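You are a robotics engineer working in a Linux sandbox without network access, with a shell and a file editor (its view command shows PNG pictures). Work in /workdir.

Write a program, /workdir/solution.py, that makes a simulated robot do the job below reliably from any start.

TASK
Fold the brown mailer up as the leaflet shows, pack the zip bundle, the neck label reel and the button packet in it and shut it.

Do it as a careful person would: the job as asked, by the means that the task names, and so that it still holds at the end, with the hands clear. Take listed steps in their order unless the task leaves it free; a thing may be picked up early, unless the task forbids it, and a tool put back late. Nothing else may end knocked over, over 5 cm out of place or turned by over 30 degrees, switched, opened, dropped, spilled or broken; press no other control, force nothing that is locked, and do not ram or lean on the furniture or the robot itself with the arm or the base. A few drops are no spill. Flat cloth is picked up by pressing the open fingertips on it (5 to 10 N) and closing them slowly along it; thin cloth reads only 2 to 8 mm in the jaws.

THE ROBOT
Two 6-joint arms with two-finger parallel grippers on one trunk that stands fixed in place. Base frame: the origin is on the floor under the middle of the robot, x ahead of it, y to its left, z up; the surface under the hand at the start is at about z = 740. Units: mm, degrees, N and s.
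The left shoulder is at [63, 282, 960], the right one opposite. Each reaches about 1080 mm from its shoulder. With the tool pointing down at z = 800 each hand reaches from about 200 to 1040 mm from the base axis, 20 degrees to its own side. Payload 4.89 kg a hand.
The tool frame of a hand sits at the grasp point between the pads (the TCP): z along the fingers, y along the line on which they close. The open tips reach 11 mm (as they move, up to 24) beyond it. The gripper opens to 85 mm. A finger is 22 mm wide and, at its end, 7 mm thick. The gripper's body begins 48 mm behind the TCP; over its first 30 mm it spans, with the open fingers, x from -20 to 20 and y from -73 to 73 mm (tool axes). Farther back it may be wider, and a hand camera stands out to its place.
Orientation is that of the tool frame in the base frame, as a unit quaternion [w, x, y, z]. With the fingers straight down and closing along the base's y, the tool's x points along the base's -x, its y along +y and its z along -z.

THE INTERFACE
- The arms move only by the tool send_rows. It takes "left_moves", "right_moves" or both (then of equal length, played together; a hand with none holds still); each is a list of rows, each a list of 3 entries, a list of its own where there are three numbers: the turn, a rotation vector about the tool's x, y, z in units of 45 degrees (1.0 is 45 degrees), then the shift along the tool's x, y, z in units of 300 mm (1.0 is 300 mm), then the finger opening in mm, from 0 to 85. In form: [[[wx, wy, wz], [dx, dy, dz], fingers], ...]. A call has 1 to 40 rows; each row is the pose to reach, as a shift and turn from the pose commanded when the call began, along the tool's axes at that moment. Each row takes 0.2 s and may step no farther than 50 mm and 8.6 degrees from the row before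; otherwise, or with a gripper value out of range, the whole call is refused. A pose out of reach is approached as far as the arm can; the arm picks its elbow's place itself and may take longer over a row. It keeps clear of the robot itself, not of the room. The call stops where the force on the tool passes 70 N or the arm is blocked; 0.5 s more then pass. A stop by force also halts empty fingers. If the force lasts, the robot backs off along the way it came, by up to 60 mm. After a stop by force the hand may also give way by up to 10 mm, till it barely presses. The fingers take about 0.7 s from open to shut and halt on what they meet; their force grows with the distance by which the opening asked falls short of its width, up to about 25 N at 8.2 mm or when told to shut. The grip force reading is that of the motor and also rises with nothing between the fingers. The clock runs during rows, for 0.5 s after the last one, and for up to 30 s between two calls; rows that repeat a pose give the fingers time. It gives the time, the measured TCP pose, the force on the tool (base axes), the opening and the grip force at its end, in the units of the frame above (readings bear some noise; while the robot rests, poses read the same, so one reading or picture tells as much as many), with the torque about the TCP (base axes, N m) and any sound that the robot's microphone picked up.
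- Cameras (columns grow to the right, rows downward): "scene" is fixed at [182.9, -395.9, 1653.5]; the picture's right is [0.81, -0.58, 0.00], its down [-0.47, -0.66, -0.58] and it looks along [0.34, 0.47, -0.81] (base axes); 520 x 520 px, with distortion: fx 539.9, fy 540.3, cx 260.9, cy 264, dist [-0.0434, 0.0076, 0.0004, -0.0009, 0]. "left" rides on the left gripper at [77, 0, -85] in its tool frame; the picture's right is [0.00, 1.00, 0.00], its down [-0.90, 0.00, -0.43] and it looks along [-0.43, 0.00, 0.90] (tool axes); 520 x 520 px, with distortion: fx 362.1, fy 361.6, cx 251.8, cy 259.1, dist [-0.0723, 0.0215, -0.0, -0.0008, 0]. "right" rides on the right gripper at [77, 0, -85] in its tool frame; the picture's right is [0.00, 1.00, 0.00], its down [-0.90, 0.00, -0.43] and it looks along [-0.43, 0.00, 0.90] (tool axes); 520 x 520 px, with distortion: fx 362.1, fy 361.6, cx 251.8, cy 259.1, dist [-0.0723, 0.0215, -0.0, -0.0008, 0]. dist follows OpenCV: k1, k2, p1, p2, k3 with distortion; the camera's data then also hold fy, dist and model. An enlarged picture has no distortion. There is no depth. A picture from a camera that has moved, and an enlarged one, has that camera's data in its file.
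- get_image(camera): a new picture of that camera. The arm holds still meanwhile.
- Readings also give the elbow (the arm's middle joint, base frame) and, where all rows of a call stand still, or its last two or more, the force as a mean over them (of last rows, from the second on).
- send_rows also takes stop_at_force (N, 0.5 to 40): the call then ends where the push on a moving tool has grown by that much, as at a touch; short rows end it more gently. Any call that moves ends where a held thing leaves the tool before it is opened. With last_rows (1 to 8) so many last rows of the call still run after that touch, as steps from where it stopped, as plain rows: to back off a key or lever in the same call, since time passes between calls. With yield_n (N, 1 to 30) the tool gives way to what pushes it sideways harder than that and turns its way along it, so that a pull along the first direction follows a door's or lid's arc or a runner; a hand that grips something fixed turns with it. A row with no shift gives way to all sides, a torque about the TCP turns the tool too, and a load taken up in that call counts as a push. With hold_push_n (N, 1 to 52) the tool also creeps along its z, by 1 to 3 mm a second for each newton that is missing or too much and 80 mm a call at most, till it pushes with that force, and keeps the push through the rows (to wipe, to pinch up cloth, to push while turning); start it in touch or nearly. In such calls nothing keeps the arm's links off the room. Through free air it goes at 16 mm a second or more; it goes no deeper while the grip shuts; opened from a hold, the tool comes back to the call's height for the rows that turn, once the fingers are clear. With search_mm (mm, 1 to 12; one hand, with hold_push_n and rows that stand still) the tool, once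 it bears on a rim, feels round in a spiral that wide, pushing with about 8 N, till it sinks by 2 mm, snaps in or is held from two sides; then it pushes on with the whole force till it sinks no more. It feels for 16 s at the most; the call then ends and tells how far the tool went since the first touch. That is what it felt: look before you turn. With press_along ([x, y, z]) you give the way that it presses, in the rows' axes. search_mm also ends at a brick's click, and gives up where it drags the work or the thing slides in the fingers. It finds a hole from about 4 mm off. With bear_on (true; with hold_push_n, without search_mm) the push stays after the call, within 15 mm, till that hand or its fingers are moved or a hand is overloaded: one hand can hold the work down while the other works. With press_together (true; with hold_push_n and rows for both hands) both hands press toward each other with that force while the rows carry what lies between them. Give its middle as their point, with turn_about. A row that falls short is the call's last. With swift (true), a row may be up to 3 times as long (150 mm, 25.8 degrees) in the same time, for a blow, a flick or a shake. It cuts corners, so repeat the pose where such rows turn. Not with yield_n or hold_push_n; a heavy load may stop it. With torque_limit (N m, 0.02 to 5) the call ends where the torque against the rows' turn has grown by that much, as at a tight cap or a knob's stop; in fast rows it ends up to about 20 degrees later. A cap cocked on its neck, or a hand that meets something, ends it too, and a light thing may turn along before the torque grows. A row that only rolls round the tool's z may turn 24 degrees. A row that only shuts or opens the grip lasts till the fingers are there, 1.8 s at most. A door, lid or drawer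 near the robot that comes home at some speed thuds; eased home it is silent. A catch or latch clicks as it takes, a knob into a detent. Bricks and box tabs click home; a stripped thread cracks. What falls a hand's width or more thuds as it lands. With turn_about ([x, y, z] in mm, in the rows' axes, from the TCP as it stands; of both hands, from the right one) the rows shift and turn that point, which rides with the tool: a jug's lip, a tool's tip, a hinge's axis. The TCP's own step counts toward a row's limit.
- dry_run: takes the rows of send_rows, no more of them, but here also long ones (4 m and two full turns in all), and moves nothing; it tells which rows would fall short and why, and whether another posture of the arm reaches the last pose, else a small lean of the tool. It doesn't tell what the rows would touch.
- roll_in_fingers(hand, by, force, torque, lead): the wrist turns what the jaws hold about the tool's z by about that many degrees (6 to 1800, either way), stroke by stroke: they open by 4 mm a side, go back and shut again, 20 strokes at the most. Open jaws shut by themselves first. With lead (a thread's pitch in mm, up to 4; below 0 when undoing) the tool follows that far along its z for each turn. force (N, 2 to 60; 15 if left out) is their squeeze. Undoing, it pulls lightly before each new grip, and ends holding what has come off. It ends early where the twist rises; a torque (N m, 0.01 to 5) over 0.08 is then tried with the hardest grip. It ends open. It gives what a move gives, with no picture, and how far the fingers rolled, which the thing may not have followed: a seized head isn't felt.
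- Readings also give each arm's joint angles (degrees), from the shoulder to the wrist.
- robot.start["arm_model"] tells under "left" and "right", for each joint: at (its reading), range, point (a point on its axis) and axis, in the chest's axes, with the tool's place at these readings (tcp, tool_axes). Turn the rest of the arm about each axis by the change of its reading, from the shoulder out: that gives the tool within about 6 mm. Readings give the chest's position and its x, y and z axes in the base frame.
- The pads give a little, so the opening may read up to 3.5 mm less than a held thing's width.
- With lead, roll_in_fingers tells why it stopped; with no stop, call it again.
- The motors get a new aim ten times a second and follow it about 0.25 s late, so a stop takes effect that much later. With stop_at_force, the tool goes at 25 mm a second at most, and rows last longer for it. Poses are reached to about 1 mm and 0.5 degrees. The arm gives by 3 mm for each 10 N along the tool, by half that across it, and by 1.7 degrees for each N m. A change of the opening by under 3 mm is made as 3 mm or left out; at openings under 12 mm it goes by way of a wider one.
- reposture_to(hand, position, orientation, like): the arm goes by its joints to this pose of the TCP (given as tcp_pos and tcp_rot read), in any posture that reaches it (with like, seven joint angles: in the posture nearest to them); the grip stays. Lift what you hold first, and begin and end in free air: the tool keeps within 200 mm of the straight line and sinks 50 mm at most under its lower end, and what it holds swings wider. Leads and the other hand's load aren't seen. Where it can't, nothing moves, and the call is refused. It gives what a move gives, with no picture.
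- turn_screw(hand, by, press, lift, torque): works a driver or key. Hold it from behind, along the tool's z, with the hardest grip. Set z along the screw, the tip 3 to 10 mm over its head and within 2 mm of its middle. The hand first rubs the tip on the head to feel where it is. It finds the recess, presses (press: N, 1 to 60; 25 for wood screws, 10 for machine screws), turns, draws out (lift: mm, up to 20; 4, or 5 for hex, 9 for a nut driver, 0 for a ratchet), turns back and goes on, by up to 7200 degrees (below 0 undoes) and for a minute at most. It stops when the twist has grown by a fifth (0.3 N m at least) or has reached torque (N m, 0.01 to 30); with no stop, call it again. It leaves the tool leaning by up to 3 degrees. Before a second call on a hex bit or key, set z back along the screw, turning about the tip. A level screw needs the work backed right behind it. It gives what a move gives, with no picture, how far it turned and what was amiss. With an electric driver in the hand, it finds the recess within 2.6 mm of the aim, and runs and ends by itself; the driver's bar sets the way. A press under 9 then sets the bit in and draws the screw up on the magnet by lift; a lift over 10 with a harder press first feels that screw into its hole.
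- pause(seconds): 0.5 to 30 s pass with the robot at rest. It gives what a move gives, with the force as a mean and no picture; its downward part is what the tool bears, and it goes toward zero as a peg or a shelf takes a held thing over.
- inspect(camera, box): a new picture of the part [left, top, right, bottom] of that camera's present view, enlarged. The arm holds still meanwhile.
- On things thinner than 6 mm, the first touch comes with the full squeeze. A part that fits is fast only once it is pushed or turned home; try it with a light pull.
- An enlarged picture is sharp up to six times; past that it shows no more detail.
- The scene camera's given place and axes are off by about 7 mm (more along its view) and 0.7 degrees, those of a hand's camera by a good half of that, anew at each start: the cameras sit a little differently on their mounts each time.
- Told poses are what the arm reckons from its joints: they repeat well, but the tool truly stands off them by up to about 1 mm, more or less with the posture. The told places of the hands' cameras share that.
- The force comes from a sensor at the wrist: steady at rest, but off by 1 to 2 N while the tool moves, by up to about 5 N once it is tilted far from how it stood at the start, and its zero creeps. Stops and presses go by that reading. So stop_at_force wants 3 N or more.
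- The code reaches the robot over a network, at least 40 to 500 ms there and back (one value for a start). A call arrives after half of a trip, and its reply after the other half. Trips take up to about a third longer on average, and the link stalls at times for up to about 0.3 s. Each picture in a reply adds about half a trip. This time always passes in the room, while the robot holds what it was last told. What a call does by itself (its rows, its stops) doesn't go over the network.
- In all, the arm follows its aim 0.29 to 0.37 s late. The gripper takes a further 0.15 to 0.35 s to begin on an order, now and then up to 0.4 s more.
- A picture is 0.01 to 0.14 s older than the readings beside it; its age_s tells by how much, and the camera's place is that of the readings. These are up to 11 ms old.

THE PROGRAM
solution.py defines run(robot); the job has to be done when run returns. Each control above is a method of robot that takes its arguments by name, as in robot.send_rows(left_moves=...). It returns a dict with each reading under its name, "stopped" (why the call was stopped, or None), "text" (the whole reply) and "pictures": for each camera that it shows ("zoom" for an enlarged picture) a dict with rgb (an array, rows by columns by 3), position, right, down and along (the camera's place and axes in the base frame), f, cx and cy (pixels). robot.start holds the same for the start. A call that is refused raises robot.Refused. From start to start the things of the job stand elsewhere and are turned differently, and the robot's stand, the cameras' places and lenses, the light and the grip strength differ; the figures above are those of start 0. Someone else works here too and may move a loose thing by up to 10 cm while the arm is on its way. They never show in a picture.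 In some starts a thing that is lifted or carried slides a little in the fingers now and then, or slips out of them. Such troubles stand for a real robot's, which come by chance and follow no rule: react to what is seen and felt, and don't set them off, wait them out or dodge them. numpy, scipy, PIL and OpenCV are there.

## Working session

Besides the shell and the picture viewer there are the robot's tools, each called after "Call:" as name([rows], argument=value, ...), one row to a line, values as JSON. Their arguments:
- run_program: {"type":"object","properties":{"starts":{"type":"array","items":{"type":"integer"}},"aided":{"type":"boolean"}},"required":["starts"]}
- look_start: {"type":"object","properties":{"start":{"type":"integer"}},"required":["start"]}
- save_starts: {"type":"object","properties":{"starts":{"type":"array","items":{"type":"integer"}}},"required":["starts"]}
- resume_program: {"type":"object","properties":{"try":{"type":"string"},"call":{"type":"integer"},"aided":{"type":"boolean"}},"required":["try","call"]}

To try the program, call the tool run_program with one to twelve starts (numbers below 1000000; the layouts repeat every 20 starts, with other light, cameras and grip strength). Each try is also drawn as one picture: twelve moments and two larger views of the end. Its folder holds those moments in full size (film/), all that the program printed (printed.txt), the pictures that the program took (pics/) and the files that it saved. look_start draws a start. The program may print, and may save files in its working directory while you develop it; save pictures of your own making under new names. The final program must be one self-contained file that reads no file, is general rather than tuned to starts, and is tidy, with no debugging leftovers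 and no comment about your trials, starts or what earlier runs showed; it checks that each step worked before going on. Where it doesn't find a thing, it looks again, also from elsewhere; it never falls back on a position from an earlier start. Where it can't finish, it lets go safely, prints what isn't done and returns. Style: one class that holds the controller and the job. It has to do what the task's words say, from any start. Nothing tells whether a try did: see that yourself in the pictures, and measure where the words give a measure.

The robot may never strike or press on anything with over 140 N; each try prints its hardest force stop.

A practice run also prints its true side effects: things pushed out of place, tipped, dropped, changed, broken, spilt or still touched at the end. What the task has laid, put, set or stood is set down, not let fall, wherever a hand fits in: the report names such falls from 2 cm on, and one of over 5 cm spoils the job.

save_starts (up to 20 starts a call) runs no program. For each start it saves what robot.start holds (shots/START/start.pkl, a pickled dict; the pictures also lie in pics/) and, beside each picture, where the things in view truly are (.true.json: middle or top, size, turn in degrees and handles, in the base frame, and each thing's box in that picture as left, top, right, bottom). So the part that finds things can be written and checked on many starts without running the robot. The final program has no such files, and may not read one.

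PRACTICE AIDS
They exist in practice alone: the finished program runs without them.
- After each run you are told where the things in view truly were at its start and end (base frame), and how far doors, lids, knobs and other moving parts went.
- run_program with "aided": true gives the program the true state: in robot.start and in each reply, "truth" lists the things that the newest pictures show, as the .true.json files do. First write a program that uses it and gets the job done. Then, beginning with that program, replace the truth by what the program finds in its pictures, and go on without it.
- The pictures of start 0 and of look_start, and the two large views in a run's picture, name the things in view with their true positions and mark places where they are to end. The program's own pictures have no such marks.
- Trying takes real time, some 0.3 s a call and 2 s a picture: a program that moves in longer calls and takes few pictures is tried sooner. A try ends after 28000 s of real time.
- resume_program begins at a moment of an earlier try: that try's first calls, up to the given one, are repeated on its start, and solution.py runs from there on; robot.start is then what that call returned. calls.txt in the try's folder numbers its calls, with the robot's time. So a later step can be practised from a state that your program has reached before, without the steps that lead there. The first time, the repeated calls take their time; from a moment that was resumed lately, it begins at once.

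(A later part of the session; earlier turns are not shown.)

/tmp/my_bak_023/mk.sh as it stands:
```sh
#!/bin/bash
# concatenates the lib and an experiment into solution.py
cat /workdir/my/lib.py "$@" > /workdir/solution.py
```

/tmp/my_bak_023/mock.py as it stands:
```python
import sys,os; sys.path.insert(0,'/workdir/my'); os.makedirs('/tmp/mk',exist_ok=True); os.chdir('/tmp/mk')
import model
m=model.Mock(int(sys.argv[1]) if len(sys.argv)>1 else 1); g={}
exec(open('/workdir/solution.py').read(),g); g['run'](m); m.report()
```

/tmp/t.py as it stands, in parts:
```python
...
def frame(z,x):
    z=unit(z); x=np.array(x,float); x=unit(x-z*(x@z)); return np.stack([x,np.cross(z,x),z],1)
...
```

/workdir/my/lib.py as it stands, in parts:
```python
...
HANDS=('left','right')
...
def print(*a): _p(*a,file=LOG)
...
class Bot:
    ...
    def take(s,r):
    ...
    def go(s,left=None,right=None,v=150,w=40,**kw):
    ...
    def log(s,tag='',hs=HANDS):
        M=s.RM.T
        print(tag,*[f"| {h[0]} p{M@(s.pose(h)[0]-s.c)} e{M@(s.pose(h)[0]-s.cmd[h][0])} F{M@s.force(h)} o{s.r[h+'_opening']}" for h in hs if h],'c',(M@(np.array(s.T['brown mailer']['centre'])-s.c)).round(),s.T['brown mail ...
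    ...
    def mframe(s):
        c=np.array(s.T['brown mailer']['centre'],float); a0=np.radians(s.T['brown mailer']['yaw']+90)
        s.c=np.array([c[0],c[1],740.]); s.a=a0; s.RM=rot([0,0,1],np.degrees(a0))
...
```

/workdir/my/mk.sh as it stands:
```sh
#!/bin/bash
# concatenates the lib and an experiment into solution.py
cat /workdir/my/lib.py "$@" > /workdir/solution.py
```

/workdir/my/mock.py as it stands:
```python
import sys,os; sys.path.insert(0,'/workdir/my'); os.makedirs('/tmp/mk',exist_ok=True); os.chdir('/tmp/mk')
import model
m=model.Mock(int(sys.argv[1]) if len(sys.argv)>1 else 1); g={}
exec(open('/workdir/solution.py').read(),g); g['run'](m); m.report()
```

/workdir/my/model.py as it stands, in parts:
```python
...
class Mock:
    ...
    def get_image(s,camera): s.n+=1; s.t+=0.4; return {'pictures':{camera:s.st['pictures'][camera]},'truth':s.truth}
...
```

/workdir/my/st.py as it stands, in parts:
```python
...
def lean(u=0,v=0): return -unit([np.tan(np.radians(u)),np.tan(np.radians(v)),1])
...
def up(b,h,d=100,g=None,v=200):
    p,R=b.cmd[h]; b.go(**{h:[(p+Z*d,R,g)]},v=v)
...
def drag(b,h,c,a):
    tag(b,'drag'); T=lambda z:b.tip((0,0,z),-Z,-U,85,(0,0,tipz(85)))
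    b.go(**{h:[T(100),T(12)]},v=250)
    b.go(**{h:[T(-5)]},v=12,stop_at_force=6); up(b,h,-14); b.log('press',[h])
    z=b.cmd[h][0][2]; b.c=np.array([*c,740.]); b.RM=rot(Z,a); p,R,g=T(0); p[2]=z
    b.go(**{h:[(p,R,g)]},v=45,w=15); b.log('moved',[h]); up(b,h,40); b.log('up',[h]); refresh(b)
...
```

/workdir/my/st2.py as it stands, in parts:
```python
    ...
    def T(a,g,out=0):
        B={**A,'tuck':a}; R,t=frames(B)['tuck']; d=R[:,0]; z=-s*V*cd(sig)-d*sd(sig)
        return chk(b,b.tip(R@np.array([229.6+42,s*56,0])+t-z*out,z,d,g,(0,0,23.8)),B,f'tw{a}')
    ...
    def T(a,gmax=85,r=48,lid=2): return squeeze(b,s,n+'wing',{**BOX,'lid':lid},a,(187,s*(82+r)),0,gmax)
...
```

View /workdir/my/m.png

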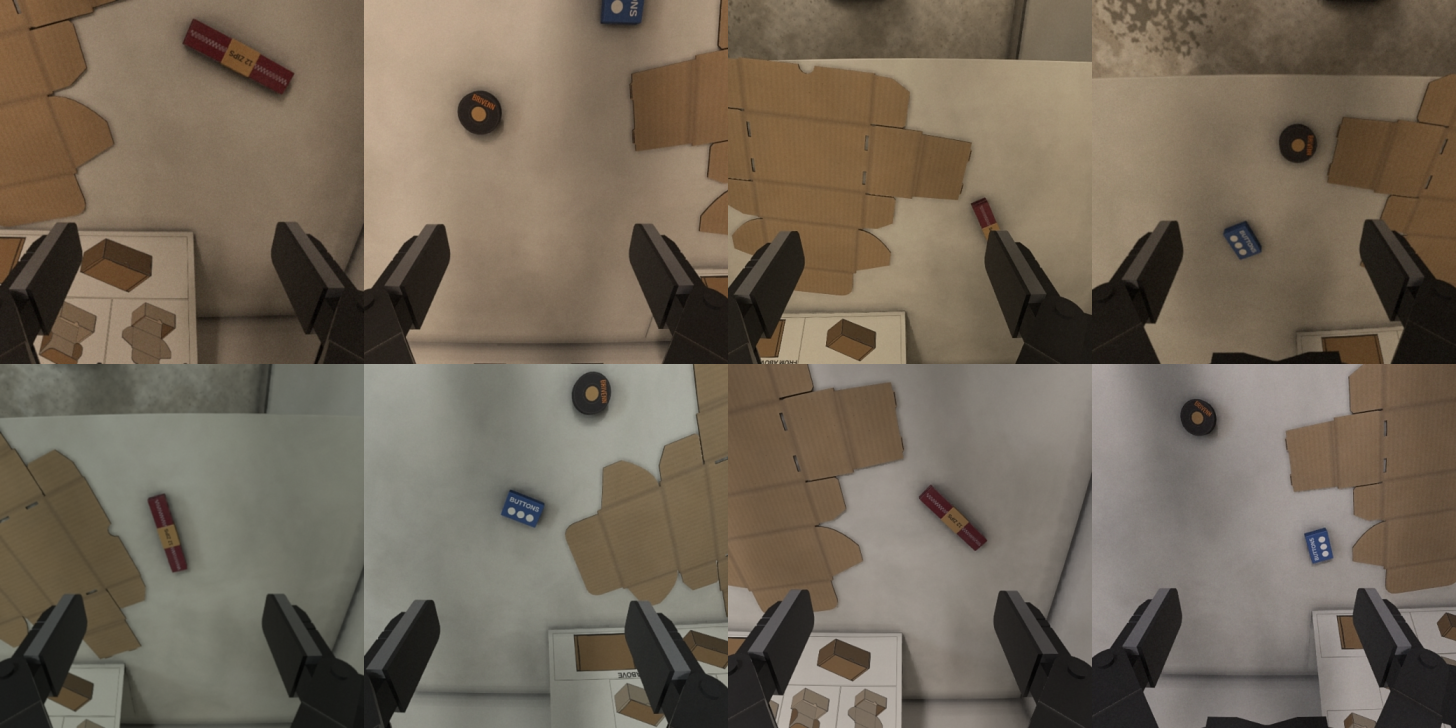

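```bash
cd /workdir/my; cat > x4.py <<'E'
def shots(b,name):
    for h in HANDS: b.take(b.robot.get_image(camera=h))
    print(name,[ (k,b.T[k]['centre'],b.T[k].get('yaw')) for k in ('brown mailer','lid','tuck flap','left inner wall','right inner wall') if k in b.T])
def run(robot):
    b=Bot(robot); b.mframe()
    R=frame(lean(10,0),-U)
    b.go(left=[(np.array([500,270,1130.]),R,85)],right=[(np.array([500,-170,1130.]),R,85)],v=240); shots(b,'over')
    def sides(z=320,v=125):
        c=b.c
        b.go(left=[(c+np.array([30,v,z]),frame(-Z,V),85)],right=[(c+np.array([30,-v,z]),frame(-Z,-V),85)],v=240,w=42)
    sides(); shots(b,'sides')
    x0=b.c[0]; a0=np.degrees(b.a)
    edge={581:455,663:446,426:302}.get(int(x0),347)
    b.go(right=[(np.array([550,-330,1000.]),frame(-Z,-V))],v=240)
    drag(b,'left',(edge+100,0),0); up(b,'left',200)
    sides(); shots(b,'after')
E
./mk.sh st.py x4.py; for s in 3 10 13 16; do python3 mock.py $s; done
```

```text
time 25 calls 16
time 27 calls 16
time 28 calls 16
time 26 calls 16
```

Call:
run_program(starts=[3,10,13,16], aided=true)

```text
start 3: the program ran to its end; ended at 24 s after 16 calls; force stops 0; side effects: none; picture: runs/024_start3/film.png
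truly, at the start (base frame, mm): brown mailer middle [581.0, 27.0, 741.0], turned -97.0 degrees; zip bundle middle [717.0, 322.0, 748.0], turned -153.0 degrees; brown mailer inside top [585.0, 27.0, 743.0], turned -97.0 degrees; neck label reel middle [536.0, -264.0, 748.0], turned -2.0 degrees; button packet middle [698.0, -345.0, 748.0], turned 25.0 degrees; brown mailer left front ear middle [508.0, 152.0, 741.0], turned to -0.0 degrees (shut 90.0, open 0.0); brown mailer right inner wall middle [554.0, -177.0, 741.0], turned to 0.0 degrees (shut 90.0, open 0.0); brown mailer left outer wall middle [597.0, 155.0, 741.0], turned to -0.0 degrees (shut 90.0, open 0.0); brown mailer left wall top middle [602.0, 194.0, 741.0], turned to 0.0 degrees (shut 90.0, open 0.0); brown mailer left inner wall middle [607.0, 232.0, 741.0], turned to 0.0 degrees (shut 90.0, open 0.0); brown mailer right wall top middle [559.0, -139.0, 741.0], turned to 0.0 degrees (shut 90.0, open 0.0); brown mailer front wall middle [492.0, 39.0, 741.0], turned to 0.0 degrees (shut 90.0, open 0.0); brown mailer left back ear middle [683.0, 129.0, 741.0], turned to 0.0 degrees (shut 90.0, open 0.0); brown mailer right outer wall middle [564.0, -100.0, 741.0], turned to -0.0 degrees (shut 90.0, open 0.0); brown mailer right front ear middle [479.0, -74.0, 741.0], turned to -0.0 degrees (shut 90.0, open 0.0); brown mailer back wall middle [670.0, 16.0, 741.0], turned to -0.0 degrees (shut 90.0, open 0.0)
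truly, at the end (base frame, mm): brown mailer middle [558.0, 7.0, 742.0], turned -93.0 degrees; zip bundle middle [717.0, 322.0, 748.0], turned -153.0 degrees; brown mailer inside top [562.0, 7.0, 743.0], turned -93.0 degrees; neck label reel middle [536.0, -264.0, 748.0], turned -2.0 degrees; button packet middle [698.0, -345.0, 748.0], turned 25.0 degrees; brown mailer right outer wall middle [552.0, -122.0, 742.0], turned to 0.0 degrees (shut 90.0, open 0.0); brown mailer left outer wall middle [564.0, 136.0, 742.0], turned to 0.0 degrees (shut 90.0, open 0.0); brown mailer right back ear middle [641.0, -111.0, 742.0], turned to 0.1 degrees (shut 90.0, open 0.0); brown mailer left wall top middle [566.0, 175.0, 742.0], turned to 0.0 degrees (shut 90.0, open 0.0); brown mailer right wall top middle [551.0, -160.0, 742.0], turned to 0.0 degrees (shut 90.0, open 0.0); brown mailer left back ear middle [651.0, 117.0, 742.0], turned to 0.0 degrees (shut 90.0, open 0.0); brown mailer left inner wall middle [567.0, 213.0, 742.0], turned to 0.0 degrees (shut 90.0, open 0.0); brown mailer right inner wall middle [549.0, -199.0, 742.0], turned to -0.0 degrees (shut 90.0, open 0.0); brown mailer left front ear middle [475.0, 125.0, 742.0], turned to 0.0 degrees (shut 90.0, open 0.0); brown mailer right front ear middle [465.0, -103.0, 742.0], turned to 0.1 degrees (shut 90.0, open 0.0); brown mailer back wall middle [648.0, 3.0, 742.0], turned to -0.0 degrees (shut 90.0, open 0.0)
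truly, parts that move: brown mailer left front ear turns from 90 (shut) to 0 (open) degrees: -0 at the start, -0 to -0 on the way, 0 at the end; brown mailer right inner wall turns from 90 (shut) to 0 (open) degrees: 0 at the start, 0 to 0 on the way, -0 at the end; brown mailer left outer wall turns from 90 (shut) to 0 (open) degrees: -0 at the start, -0 to 0.1 on the way, 0 at the end; brown mailer left wall top turns from 90 (shut) to 0 (open) degrees: 0 at the start, 0 to 0 on the way, 0 at the end; brown mailer left inner wall turns from 90 (shut) to 0 (open) degrees: 0 at the start, 0 to 0 on the way, 0 at the end; brown mailer right wall top turns from 90 (shut) to 0 (open) degrees: 0 at the start, 0 to 0 on the way, 0 at the end; brown mailer front wall turns from 90 (shut) to 0 (open) degrees: 0 at the start, 0 to 0.1 on the way, 0.1 at the end; brown mailer left back ear turns from 90 (shut) to 0 (open) degrees: 0 at the start, 0 to 0 on the way, 0 at the end

start 10: the program ran to its end; ended at 24 s after 16 calls; force stops 0; side effects: none; picture: runs/024_start10/film.png
truly, at the start (base frame, mm): brown mailer middle [663.0, 159.0, 741.0], turned -157.0 degrees; zip bundle middle [620.0, 359.0, 748.0], turned -164.0 degrees; brown mailer inside top [665.0, 156.0, 743.0], turned -157.0 degrees; neck label reel middle [513.0, -110.0, 748.0], turned 9.0 degrees; button packet middle [673.0, -204.0, 748.0], turned 68.0 degrees; brown mailer front wall middle [628.0, 241.0, 741.0], turned to 0.0 degrees (shut 90.0, open 0.0); brown mailer right front ear middle [524.0, 195.0, 741.0], turned to -0.0 degrees (shut 90.0, open 0.0); brown mailer right lid wing middle [633.0, -46.0, 741.0], turned to 0.0 degrees (shut 90.0, open 0.0);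 brown mailer left front ear middle [733.0, 285.0, 741.0], turned to -0.0 degrees (shut 90.0, open 0.0); brown mailer tuck flap middle [766.0, -81.0, 741.0], turned to -0.0 degrees (shut 90.0, open 0.0); brown mailer lid middle [733.0, -4.0, 741.0], turned to -0.0 degrees (shut 90.0, open 0.0); brown mailer right back ear middle [593.0, 34.0, 741.0], turned to 0.0 degrees (shut 90.0, open 0.0); brown mailer right outer wall middle [545.0, 108.0, 741.0], turned to -0.0 degrees (shut 90.0, open 0.0); brown mailer right wall top middle [509.0, 93.0, 741.0], turned to -0.0 degrees (shut 90.0, open 0.0); brown mailer left outer wall middle [782.0, 210.0, 741.0], turned to -0.0 degrees (shut 90.0, open 0.0); brown mailer back wall middle [698.0, 77.0, 741.0], turned to -0.0 degrees (shut 90.0, open 0.0)
truly, at the end (base frame, mm): brown mailer middle [545.0, 37.0, 742.0], turned -119.0 degrees; zip bundle middle [620.0, 359.0, 748.0], turned -164.0 degrees; brown mailer inside top [549.0, 35.0, 743.0], turned -119.0 degrees; neck label reel middle [535.0, -148.0, 748.0], turned 35.0 degrees; button packet middle [675.0, -207.0, 748.0], turned 65.0 degrees; brown mailer right back ear middle [567.0, -105.0, 742.0], turned to 0.1 degrees (shut 90.0, open 0.0); brown mailer left outer wall middle [607.0, 150.0, 742.0], turned to 0.0 degrees (shut 90.0, open 0.0); brown mailer left front ear middle [523.0, 179.0, 742.0], turned to 0.1 degrees (shut 90.0, open 0.0); brown mailer left wall top middle [626.0, 184.0, 742.0], turned to 0.0 degrees (shut 90.0, open 0.0); brown mailer left inner wall middle [644.0, 218.0, 742.0], turned to 0.0 degrees (shut 90.0, open 0.0); brown mailer right lid wing middle [648.0, -143.0, 742.0], turned to 0.0 degrees (shut 90.0, open 0.0); brown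 mailer right outer wall middle [483.0, -76.0, 742.0], turned to 0.0 degrees (shut 90.0, open 0.0); brown mailer back wall middle [624.0, -6.0, 742.0], turned to -0.0 degrees (shut 90.0, open 0.0); brown mailer right wall top middle [464.0, -110.0, 742.0], turned to 0.0 degrees (shut 90.0, open 0.0); brown mailer left back ear middle [677.0, 95.0, 742.0], turned to 0.1 degrees (shut 90.0, open 0.0); brown mailer lid middle [701.0, -48.0, 742.0], turned to -0.0 degrees (shut 90.0, open 0.0)
truly, parts that move: brown mailer front wall turns from 90 (shut) to 0 (open) degrees: 0 at the start, 0 to 0.1 on the way, 0.1 at the end; brown mailer right front ear turns from 90 (shut) to 0 (open) degrees: -0 at the start, -0 to 0.1 on the way, 0.1 at the end; brown mailer right lid wing turns from 90 (shut) to 0 (open) degrees: 0 at the start, 0 to 0 on the way, 0 at the end; brown mailer left front ear turns from 90 (shut) to 0 (open) degrees: -0 at the start, -0 to 0.1 on the way, 0.1 at the end; brown mailer tuck flap turns from 90 (shut) to 0 (open) degrees: -0 at the start, -0 to -0 on the way, -0 at the end; brown mailer lid turns from 90 (shut) to 0 (open) degrees: -0 at the start, -0 to -0 on the way, -0 at the end; brown mailer right back ear turns from 90 (shut) to 0 (open) degrees: 0 at the start, 0 to 0.1 on the way, 0.1 at the end; brown mailer right outer wall turns from 90 (shut) to 0 (open) degrees: -0 at the start, -0 to 0.1 on the way, 0 at the end

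start 13: the program ran to its end; ended at 24 s after 16 calls; force stops 0; side effects: none; picture: runs/024_start13/film.png
truly, at the start (base frame, mm): brown mailer middle [663.0, 74.0, 741.0], turned -58.0 degrees; zip bundle middle [778.0, 429.0, 748.0], turned 173.0 degrees; brown mailer inside top [667.0, 76.0, 743.0], turned -58.0 degrees; neck label reel middle [860.0, -168.0, 748.0], turned -48.0 degrees; button packet middle [653.0, -291.0, 748.0], turned -141.0 degrees; brown mailer left inner wall middle [555.0, 249.0, 741.0], turned to 0.0 degrees (shut 90.0, open 0.0); brown mailer left wall top middle [575.0, 216.0, 741.0], turned to 0.0 degrees (shut 90.0, open 0.0); brown mailer left outer wall middle [595.0, 183.0, 741.0], turned to -0.0 degrees (shut 90.0, open 0.0); brown mailer left back ear middle [678.0, 217.0, 741.0], turned to 0.0 degrees (shut 90.0, open 0.0); brown mailer left front ear middle [528.0, 124.0, 741.0], turned to -0.0 degrees (shut 90.0, open 0.0); brown mailer left lid wing middle [757.0, 259.0, 741.0], turned to 0.0 degrees (shut 90.0, open 0.0); brown mailer right front ear middle [648.0, -70.0, 741.0], turned to -0.0 degrees (shut 90.0, open 0.0); brown mailer right inner wall middle [772.0, -102.0, 741.0], turned to 0.0 degrees (shut 90.0, open 0.0); brown mailer right wall top middle [751.0, -69.0, 741.0], turned to 0.0 degrees (shut 90.0, open 0.0); brown mailer back wall middle [739.0, 121.0, 741.0], turned to -0.0 degrees (shut 90.0, open 0.0); brown mailer front wall middle [587.0, 27.0, 741.0], turned to 0.0 degrees (shut 90.0, open 0.0)
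truly, at the end (base frame, mm): brown mailer middle [557.0, 2.0, 742.0], turned -83.0 degrees; zip bundle middle [778.0, 429.0, 748.0], turned 173.0 degrees; brown mailer inside top [561.0, 3.0, 743.0], turned -83.0 degrees; neck label reel middle [860.0, -168.0, 748.0], turned -48.0 degrees; button packet middle [653.0, -291.0, 748.0], turned -141.0 degrees; brown mailer right outer wall middle [572.0, -126.0, 742.0], turned to 0.0 degrees (shut 90.0, open 0.0); brown mailer right wall top middle [577.0, -165.0, 742.0], turned to -0.0 degrees (shut 90.0, open 0.0); brown mailer left back ear middle [630.0, 126.0, 742.0], turned to 0.1 degrees (shut 90.0, open 0.0); brown mailer left outer wall middle [541.0, 130.0, 742.0], turned to 0.0 degrees (shut 90.0, open 0.0); brown mailer left wall top middle [536.0, 169.0, 742.0], turned to 0.0 degrees (shut 90.0, open 0.0); brown mailer right back ear middle [658.0, -100.0, 742.0], turned to 0.1 degrees (shut 90.0, open 0.0); brown mailer right inner wall middle [582.0, -202.0, 742.0], turned to -0.0 degrees (shut 90.0, open 0.0); brown mailer left inner wall middle [531.0, 207.0, 742.0], turned to 0.0 degrees (shut 90.0, open 0.0); brown mailer right front ear middle [483.0, -122.0, 742.0], turned to 0.1 degrees (shut 90.0, open 0.0); brown mailer back wall middle [646.0, 13.0, 742.0], turned to 0.0 degrees (shut 90.0, open 0.0); brown mailer left front ear middle [455.0, 104.0, 742.0], turned to 0.0 degrees (shut 90.0, open 0.0)
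truly, parts that move: brown mailer left inner wall turns from 90 (shut) to 0 (open) degrees: 0 at the start, 0 to 0 on the way, 0 at the end; brown mailer left wall top turns from 90 (shut) to 0 (open) degrees: 0 at the start, 0 to 0 on the way, 0 at the end; brown mailer left outer wall turns from 90 (shut) to 0 (open) degrees: -0 at the start, -0 to -0 on the way, 0 at the end; brown mailer left back ear turns from 90 (shut) to 0 (open) degrees: 0 at the start, 0 to 0.1 on the way, 0.1 at the end; brown mailer left front ear turns from 90 (shut) to 0 (open) degrees: -0 at the start, -0 to -0 on the way, 0 at the end; brown mailer left lid wing turns from 90 (shut) to 0 (open) degrees: 0 at the start, 0 to 0 on the way, 0 at the end; brown mailer right front ear turns from 90 (shut) to 0 (open) degrees: -0 at the start, -0 to 0.1 on the way, 0.1 at the end; brown mailer right inner wall turns from 90 (shut) to 0 (open) degrees: 0 at the start, 0 to 0 on the way, -0 at the end

start 16: the program ran to its end; ended at 29 s after 16 calls; force stops 0; side effects: none; picture: runs/024_start16/film.png
truly, at the start (base frame, mm): brown mailer middle [426.0, 113.0, 741.0], turned -96.0 degrees; zip bundle middle [618.0, 430.0, 748.0], turned -19.0 degrees; brown mailer inside top [430.0, 113.0, 743.0], turned -96.0 degrees; neck label reel middle [422.0, -244.0, 748.0], turned 61.0 degrees; button packet middle [508.0, -197.0, 748.0], turned -57.0 degrees; brown mailer left lid wing middle [613.0, 202.0, 741.0], turned to 0.0 degrees (shut 90.0, open 0.0); brown mailer left back ear middle [526.0, 217.0, 741.0], turned to 0.0 degrees (shut 90.0, open 0.0); brown mailer left inner wall middle [448.0, 318.0, 741.0], turned to 0.0 degrees (shut 90.0, open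 0.0); brown mailer right lid wing middle [591.0, -13.0, 741.0], turned to 0.0 degrees (shut 90.0, open 0.0); brown mailer left wall top middle [444.0, 280.0, 741.0], turned to 0.0 degrees (shut 90.0, open 0.0); brown mailer right back ear middle [502.0, -10.0, 741.0], turned to 0.0 degrees (shut 90.0, open 0.0); brown mailer left outer wall middle [440.0, 241.0, 741.0], turned to -0.0 degrees (shut 90.0, open 0.0); brown mailer right inner wall middle [404.0, -92.0, 741.0], turned to 0.0 degrees (shut 90.0, open 0.0); brown mailer right wall top middle [408.0, -54.0, 741.0], turned to 0.0 degrees (shut 90.0, open 0.0); brown mailer lid middle [603.0, 94.0, 741.0], turned to -0.0 degrees (shut 90.0, open 0.0); brown mailer right outer wall middle [413.0, -15.0, 741.0], turned to -0.0 degrees (shut 90.0, open 0.0)
truly, at the end (base frame, mm): brown mailer middle [405.0, 24.0, 742.0], turned -90.0 degrees; zip bundle middle [618.0, 430.0, 748.0], turned -19.0 degrees; brown mailer inside top [409.0, 24.0, 743.0], turned -90.0 degrees; neck label reel middle [422.0, -244.0, 748.0], turned 61.0 degrees; button packet middle [508.0, -197.0, 748.0], turned -57.0 degrees; brown mailer left outer wall middle [406.0, 153.0, 742.0], turned to 0.0 degrees (shut 90.0, open 0.0); brown mailer right outer wall middle [405.0, -105.0, 742.0], turned to 0.1 degrees (shut 90.0, open 0.0); brown mailer left wall top middle [406.0, 191.0, 742.0], turned to -0.0 degrees (shut 90.0, open 0.0); brown mailer right wall top middle [405.0, -144.0, 742.0], turned to 0.0 degrees (shut 90.0, open 0.0); brown mailer left back ear middle [494.0, 137.0, 742.0], turned to 0.0 degrees (shut 90.0, open 0.0); brown mailer right back ear middle [493.0, -91.0, 742.0], turned to 0.1 degrees (shut 90.0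, open 0.0); brown mailer left inner wall middle [406.0, 230.0, 742.0], turned to 0.0 degrees (shut 90.0, open 0.0); brown mailer right inner wall middle [405.0, -182.0, 742.0], turned to 0.0 degrees (shut 90.0, open 0.0); brown mailer left front ear middle [318.0, 138.0, 742.0], turned to 0.0 degrees (shut 90.0, open 0.0); brown mailer right front ear middle [317.0, -90.0, 742.0], turned to 0.1 degrees (shut 90.0, open 0.0); brown mailer back wall middle [495.0, 23.0, 742.0], turned to -0.0 degrees (shut 90.0, open 0.0)
truly, parts that move: brown mailer left lid wing turns from 90 (shut) to 0 (open) degrees: 0 at the start, 0 to 0 on the way, 0 at the end; brown mailer left back ear turns from 90 (shut) to 0 (open) degrees: 0 at the start, 0 to 0 on the way, 0 at the end; brown mailer left inner wall turns from 90 (shut) to 0 (open) degrees: 0 at the start, 0 to 0 on the way, 0 at the end; brown mailer right lid wing turns from 90 (shut) to 0 (open) degrees: 0 at the start, 0 to 0 on the way, 0 at the end; brown mailer left wall top turns from 90 (shut) to 0 (open) degrees: 0 at the start, 0 to 0 on the way, -0 at the end; brown mailer right back ear turns from 90 (shut) to 0 (open) degrees: 0 at the start, 0 to 0.1 on the way, 0.1 at the end; brown mailer left outer wall turns from 90 (shut) to 0 (open) degrees: -0 at the start, -0 to 0.1 on the way, 0 at the end; brown mailer right inner wall turns from 90 (shut) to 0 (open) degrees: 0 at the start, 0 to 0 on the way, 0 at the end
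```

```bash
cd /workdir/runs; for d in 024* 025* 026* 027*; do echo $d; cat $d/log.txt; ls -la --time-style=full-iso $d | awk '{print $7,$9}' | tr '\n' ' '; echo; done; ls 024*/pics
```

```text
024_start10
over [('brown mailer', [663.0, 159.0, 741.0], -157.0), ('lid', [733.0, -4.0, 741.0], None), ('tuck flap', [766.0, -81.0, 741.0], None), ('right inner wall', [474.0, 78.0, 741.0], None)]
sides [('brown mailer', [663.0, 159.0, 741.0], -157.0), ('lid', [733.0, -4.0, 741.0], None), ('tuck flap', [766.0, -81.0, 741.0], None), ('right inner wall', [474.0, 78.0, 741.0], None)]
== drag t=8
press | l p[ 0.3 -0.3 13.3] e[ 0.3 -0.3 13.4] F[-6.6 -6.3 30.7] o85.7 c [0. 0. 1.] -157.0 
moved | l p[ 4.5  1.6 12.1] e[ 4.5  1.6 12.2] F[ 5.9  8.  27.3] o87.1 c [ 2. 38.  1.] -119.0 
STOP stopped in row 1 (left hand): the held thing left the tool; the commanded pose is now the measured one
up | l p[-0.1  0.  39.4] e[-0.1  0.   0. ] F[-0.6  0.2 -0.2] o85.2 c [-1. 37.  2.] -119.0 
after [('brown mailer', [545.0, 37.0, 742.0], -119.0), ('lid', [701.0, -48.0, 742.0], None), ('tuck flap', [766.0, -81.0, 741.0], None), ('left inner wall', [644.0, 218.0, 742.0], None), ('right inner wall', [446.0, -143.0, 742.0], None)]
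  07:31:26.784551408 . 07:30:13.252548721 .. 00:00:00.000000000 calls.txt 07:31:26.772551408 film 00:00:00.000000000 film.png 07:31:18.856551119 log.txt 07:31:18.842577160 pics 07:30:13.066715220 printed.txt 07:30:12.657652195 solution.py 
024_start13
over [('brown mailer', [663.0, 74.0, 741.0], -58.0), ('left inner wall', [555.0, 249.0, 741.0], None), ('right inner wall', [772.0, -102.0, 741.0], None)]
sides [('brown mailer', [663.0, 74.0, 741.0], -58.0), ('lid', [814.0, 167.0, 741.0], None), ('left inner wall', [555.0, 249.0, 741.0], None), ('right inner wall', [772.0, -102.0, 741.0], None)]
== drag t=7
press | l p[-0.6 -0.4 13. ] e[-0.6 -0.4 13.5] F[-5.7  7.9 30.5] o85.6 c [0. 0. 1.] -58.0 
moved | l p[ 4.2  0.6 10.1] e[ 4.2  0.6 10.6] F[ 6.9  2.6 17.5] o88.0 c [12.  2.  1.] -83.0 
STOP stopped in row 1 (left hand): the held thing left the tool; the commanded pose is now the measured one
up | l p[-0.6 -0.2 39.3] e[-0.6 -0.2  0. ] F[ 0.2 -0.4 -0.8] o85.2 c [11.  2.  2.] -83.0 
after [('brown mailer', [557.0, 2.0, 742.0], -83.0), ('lid', [733.0, 24.0, 742.0], None), ('tuck flap', [886.0, 211.0, 741.0], None), ('left inner wall', [531.0, 207.0, 742.0], None), ('right inner wall', [582.0, -202.0, 742.0], None)]
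  07:31:20.368551174 . 07:30:13.252548721 .. 00:00:00.000000000 calls.txt 07:31:20.360551174 film 00:00:00.000000000 film.png 07:31:12.448550884 log.txt 07:31:12.437598232 pics 07:30:13.563382411 printed.txt 07:30:13.258276149 solution.py 
024_start16
over [('brown mailer', [426.0, 113.0, 741.0], -96.0), ('lid', [603.0, 94.0, 741.0], None), ('left inner wall', [448.0, 318.0, 741.0], None), ('right inner wall', [404.0, -92.0, 741.0], None)]
sides [('brown mailer', [426.0, 113.0, 741.0], -96.0), ('lid', [603.0, 94.0, 741.0], None), ('left inner wall', [448.0, 318.0, 741.0], None), ('right inner wall', [404.0, -92.0, 741.0], None)]
== drag t=10
press | l p[-0.1 -0.  13.2] e[-0.1 -0.  13.1] F[-8.2  3.9 38. ] o85.6 c [0. 0. 1.] -96.0 
moved | l p[ 3.2  3.2 12.4] e[ 3.2  3.2 12.3] F[ 3.  13.6 32. ] o86.4 c [ 5. 25.  1.] -90.0 
STOP stopped in row 1 (left hand): the held thing left the tool; the commanded pose is now the measured one
up | l p[-0.3  0.3 39.1] e[-0.3  0.3  0. ] F[-0.5  0.3 -0.4] o85.2 c [ 3. 24.  2.] -90.0 
after [('brown mailer', [405.0, 24.0, 742.0], -90.0), ('lid', [583.0, 23.0, 742.0], None), ('left inner wall', [406.0, 230.0, 742.0], None), ('right inner wall', [405.0, -182.0, 742.0], None)]
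  07:31:27.368551430 . 07:30:13.252548721 .. 00:00:00.000000000 calls.txt 07:31:27.360551429 film 00:00:00.000000000 film.png 07:31:18.744551114 log.txt 07:31:18.732551114 pics 07:30:13.400548726 printed.txt 07:30:13.086154909 solution.py 
024_start3
over [('brown mailer', [581.0, 27.0, 741.0], -97.0), ('left inner wall', [607.0, 232.0, 741.0], None), ('right inner wall', [554.0, -177.0, 741.0], None)]
sides [('brown mailer', [581.0, 27.0, 741.0], -97.0), ('left inner wall', [607.0, 232.0, 741.0], None), ('right inner wall', [554.0, -177.0, 741.0], None)]
== drag t=8
press | l p[ 0.4 -0.7 12.5] e[ 0.4 -0.7 13.4] F[-6.   3.6 30.2] o85.5 c [0. 0. 1.] -97.0 
moved | l p[ 4.7  1.7 11.5] e[ 4.7  1.7 12.4] F[ 7.8  7.  24. ] o87.3 c [5. 8. 1.] -93.0 
STOP stopped in row 1 (left hand): the held thing left the tool; the commanded pose is now the measured one
up | l p[-0.4  0.2 38.4] e[-0.4  0.2  0. ] F[-0.2 -0.4 -0.5] o85.1 c [3. 7. 2.] -93.0 
after [('brown mailer', [558.0, 7.0, 742.0], -93.0), ('lid', [735.0, -1.0, 742.0], None), ('left inner wall', [567.0, 213.0, 742.0], None), ('right inner wall', [549.0, -199.0, 742.0], None)]
  07:31:11.480550849 . 07:30:13.252548721 .. 00:00:00.000000000 calls.txt 07:31:11.468550849 film 00:00:00.000000000 film.png 07:31:03.344550552 log.txt 07:31:03.331486674 pics 07:30:13.168548718 printed.txt 07:30:12.776444378 solution.py 
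025*

026*

027*

024_start10/pics:
000_left.json
000_left.png
000_right.json
000_right.png
000_scene.json
000_scene.png
002_left.json
002_left.png
003_right.json
003_right.png
005_left.json
005_left.png
006_right.json
006_right.png
019_left.json
019_left.png
020_right.json
020_right.png

024_start13/pics:
000_left.json
000_left.png
000_right.json
000_right.png
000_scene.json
000_scene.png
002_left.json
002_left.png
003_right.json
003_right.png
005_left.json
005_left.png
006_right.json
006_right.png
019_left.json
019_left.png
020_right.json
020_right.png

024_start16/pics:
000_left.json
000_left.png
000_right.json
000_right.png
000_scene.json
000_scene.png
002_left.json
002_left.png
003_right.json
003_right.png
006_left.json
006_left.png
007_right.json
007_right.png
019_left.json
019_left.png
020_right.json
020_right.png

024_start3/pics:
000_left.json
000_left.png
000_right.json
000_right.png
000_scene.json
000_scene.png
002_left.json
002_left.png
003_right.json
003_right.png
006_left.json
006_left.png
007_right.json
007_right.png
019_left.json
019_left.png
020_right.json
020_right.pngcat: '025*/log.txt': No such file or directory
ls: cannot access '025*': No such file or directory
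cat: '026*/log.txt': No such file or directory
ls: cannot access '026*': No such file or directory
cat: '027*/log.txt': No such file or directory
ls: cannot access '027*': No such file or directory
```

```bash
cd /workdir
cd my; cat > q2.py <<'E'
import glob,cv2,numpy as np
rows=[]
for s in (10,16):
    rows.append(np.hstack([cv2.imread(f) for f in sorted(glob.glob(f'/workdir/runs/024_start{s}/pics/*.png'))[3:7]]))
cv2.imwrite('m.png',cv2.resize(np.vstack(rows),None,fx=.75,fy=.75,interpolation=cv2.INTER_AREA))
E
python3 q2.py; cat ../runs/024_start10/pics/002_left.json
```

```text
{"position": [437.9, 269.1, 1226.0], "right": [0.0006, 1.0, 0.0011], "down": [0.9621, -0.0009, 0.2727], "along": [0.2727, 0.0008, -0.9621], "f": 362.1, "cx": 251.8, "cy": 259.1, "fy": 361.6, "dist": [-0.0723, 0.0215, -0.0, -0.0008, 0], "model": "radial", "age_s": 0.025}
```

View /workdir/my/m.png

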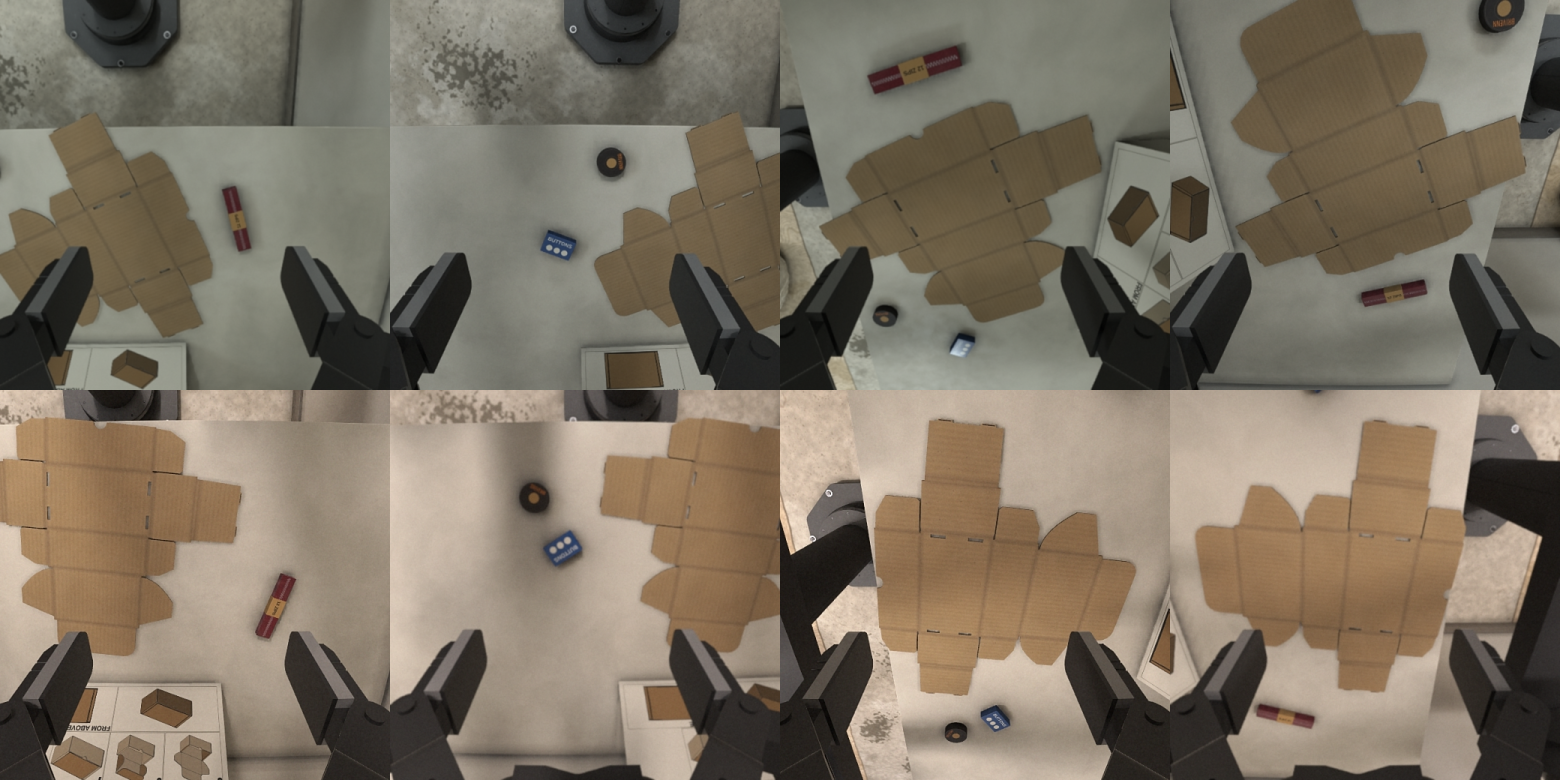

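```bash
cd /workdir/my; cat > q3.py <<'E'
import glob,cv2,numpy as np
ims=[]
fs=[f'/workdir/shots/{s}/pics/000_{c}.png' for s in range(20) for c in ('left','right')]+sorted(glob.glob('/workdir/runs/024_start16/pics/0[0-2][2-90]_[lr]*.png'))
for f in fs:
    im=cv2.GaussianBlur(cv2.imread(f).astype(np.float32),(0,0),1)+4
    q=np.log(im[...,2]/im[...,0]); L=im.mean(2); m=L>45
    h,e=np.histogram(q[m],bins=np.arange(-.5,1.5,.02)); h=np.convolve(h,[1,2,3,2,1],'same'); i=h[:50].argmax(); j=i+15+h[i+15:].argmax()
    t=m&(abs(q-e[i])<.08); c=m&(abs(q-e[j])<.1)
    g=np.log(im[...,1]**2/im[...,0]/im[...,2])
    print(f[-28:],'tab %.2f card %.2f d %.2f'%(e[i],e[j],e[j]-e[i]),'L %d %d'%(np.median(L[t]),np.median(L[c])),'sd %.3f'%q[t].std(),'g %.2f %.2f'%(np.median(g[t]),np.median(g[c])), 'fing %d'%np.percentile(L[440:,:60],50))
E
python3 q3.py
```

```text
ir/shots/0/pics/000_left.png tab 0.32 card 0.68 d 0.36 L 114 91 sd 0.023 g 0.04 0.09 fing 32
r/shots/0/pics/000_right.png tab 0.30 card 0.66 d 0.36 L 132 89 sd 0.021 g 0.03 0.09 fing 37
ir/shots/1/pics/000_left.png tab 0.22 card 0.56 d 0.34 L 123 91 sd 0.019 g 0.10 0.15 fing 33
r/shots/1/pics/000_right.png tab 0.18 card 0.54 d 0.36 L 124 99 sd 0.024 g 0.10 0.16 fing 36
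ir/shots/2/pics/000_left.png tab 0.24 card 0.60 d 0.36 L 150 113 sd 0.022 g 0.08 0.13 fing 41
r/shots/2/pics/000_right.png tab 0.20 card 0.56 d 0.36 L 136 104 sd 0.018 g 0.09 0.15 fing 36
ir/shots/3/pics/000_left.png tab 0.30 card 0.64 d 0.34 L 126 97 sd 0.023 g 0.09 0.14 fing 34
r/shots/3/pics/000_right.png tab 0.32 card 0.68 d 0.36 L 105 78 sd 0.026 g 0.07 0.13 fing 27
ir/shots/4/pics/000_left.png tab 0.22 card 0.58 d 0.36 L 169 129 sd 0.023 g 0.10 0.17 fing 46
r/shots/4/pics/000_right.png tab 0.24 card 0.62 d 0.38 L 144 115 sd 0.017 g 0.07 0.14 fing 38
ir/shots/5/pics/000_left.png tab 0.30 card 0.66 d 0.36 L 132 94 sd 0.021 g 0.07 0.12 fing 31
r/shots/5/pics/000_right.png tab 0.24 card 0.62 d 0.38 L 128 89 sd 0.021 g 0.05 0.11 fing 32
ir/shots/6/pics/000_left.png tab 0.20 card 0.56 d 0.36 L 134 102 sd 0.022 g 0.06 0.11 fing 32
r/shots/6/pics/000_right.png tab 0.18 card 0.54 d 0.36 L 126 87 sd 0.018 g 0.03 0.09 fing 33
ir/shots/7/pics/000_left.png tab 0.18 card 0.54 d 0.36 L 119 93 sd 0.020 g 0.04 0.09 fing 30
r/shots/7/pics/000_right.png tab 0.18 card 0.54 d 0.36 L 120 78 sd 0.021 g 0.06 0.12 fing 34
ir/shots/8/pics/000_left.png tab 0.18 card 0.54 d 0.36 L 123 95 sd 0.023 g 0.05 0.11 fing 29
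r/shots/8/pics/000_right.png tab 0.16 card 0.52 d 0.36 L 137 104 sd 0.017 g 0.05 0.10 fing 38
ir/shots/9/pics/000_left.png tab 0.18 card 0.54 d 0.36 L 149 106 sd 0.020 g 0.04 0.09 fing 43
r/shots/9/pics/000_right.png tab 0.16 card 0.52 d 0.36 L 134 96 sd 0.017 g 0.05 0.10 fing 36
r/shots/10/pics/000_left.png tab 0.08 card 0.42 d 0.34 L 115 82 sd 0.020 g 0.11 0.17 fing 30
/shots/10/pics/000_right.png tab 0.06 card 0.42 d 0.36 L 133 98 sd 0.014 g 0.08 0.13 fing 27
r/shots/11/pics/000_left.png tab 0.12 card 0.48 d 0.36 L 113 88 sd 0.016 g 0.07 0.12 fing 32
/shots/11/pics/000_right.png tab 0.08 card 0.42 d 0.34 L 127 101 sd 0.017 g 0.08 0.12 fing 37
r/shots/12/pics/000_left.png tab 0.18 card 0.52 d 0.34 L 150 107 sd 0.021 g 0.11 0.16 fing 39
/shots/12/pics/000_right.png tab 0.34 card 0.68 d 0.34 L 115 95 sd 0.021 g 0.06 0.11 fing 29
r/shots/13/pics/000_left.png tab 0.28 card 0.66 d 0.38 L 139 99 sd 0.028 g 0.10 0.17 fing 36
/shots/13/pics/000_right.png tab 0.26 card 0.62 d 0.36 L 145 115 sd 0.024 g 0.10 0.16 fing 39
r/shots/14/pics/000_left.png tab 0.10 card 0.46 d 0.36 L 128 93 sd 0.020 g 0.01 0.06 fing 40
/shots/14/pics/000_right.png tab 0.06 card 0.44 d 0.38 L 135 92 sd 0.014 g -0.02 0.03 fing 36
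r/shots/15/pics/000_left.png tab 0.30 card 0.66 d 0.36 L 141 109 sd 0.024 g 0.04 0.10 fing 37
/shots/15/pics/000_right.png tab 0.20 card 0.58 d 0.38 L 113 75 sd 0.019 g 0.04 0.10 fing 32
r/shots/16/pics/000_left.png tab 0.20 card 0.56 d 0.36 L 153 111 sd 0.024 g 0.02 0.08 fing 41
/shots/16/pics/000_right.png tab 0.18 card 0.54 d 0.36 L 156 122 sd 0.021 g 0.01 0.08 fing 47
r/shots/17/pics/000_left.png tab 0.12 card 0.48 d 0.36 L 144 112 sd 0.022 g 0.04 0.10 fing 40
/shots/17/pics/000_right.png tab 0.14 card 0.50 d 0.36 L 141 99 sd 0.018 g 0.04 0.10 fing 36
r/shots/18/pics/000_left.png tab 0.10 card 0.46 d 0.36 L 125 87 sd 0.020 g 0.02 0.07 fing 31
/shots/18/pics/000_right.png tab 0.12 card 0.48 d 0.36 L 134 102 sd 0.015 g -0.01 0.04 fing 35
r/shots/19/pics/000_left.png tab 0.22 card 0.60 d 0.38 L 149 107 sd 0.019 g -0.01 0.06 fing 38
/shots/19/pics/000_right.png tab 0.22 card 0.60 d 0.38 L 145 109 sd 0.024 g 0.03 0.09 fing 41
24_start16/pics/000_left.png tab 0.20 card 0.56 d 0.36 L 153 111 sd 0.024 g 0.02 0.08 fing 41
4_start16/pics/000_right.png tab 0.18 card 0.54 d 0.36 L 156 122 sd 0.021 g 0.01 0.08 fing 47
24_start16/pics/002_left.png tab 0.20 card 0.56 d 0.36 L 152 118 sd 0.025 g 0.02 0.08 fing 44
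4_start16/pics/003_right.png tab 0.18 card 0.56 d 0.38 L 156 114 sd 0.027 g 0.01 0.08 fing 55
24_start16/pics/006_left.png tab 0.18 card 0.56 d 0.38 L 172 118 sd 0.020 g 0.02 0.08 fing 36
4_start16/pics/007_right.png tab 0.18 card 0.54 d 0.36 L 169 122 sd 0.025 g 0.01 0.08 fing 46
24_start16/pics/019_left.png tab 0.18 card 0.54 d 0.36 L 162 120 sd 0.020 g 0.02 0.09 fing 33
4_start16/pics/020_right.png tab 0.18 card 0.54 d 0.36 L 168 127 sd 0.027 g 0.01 0.08 fing 46
```

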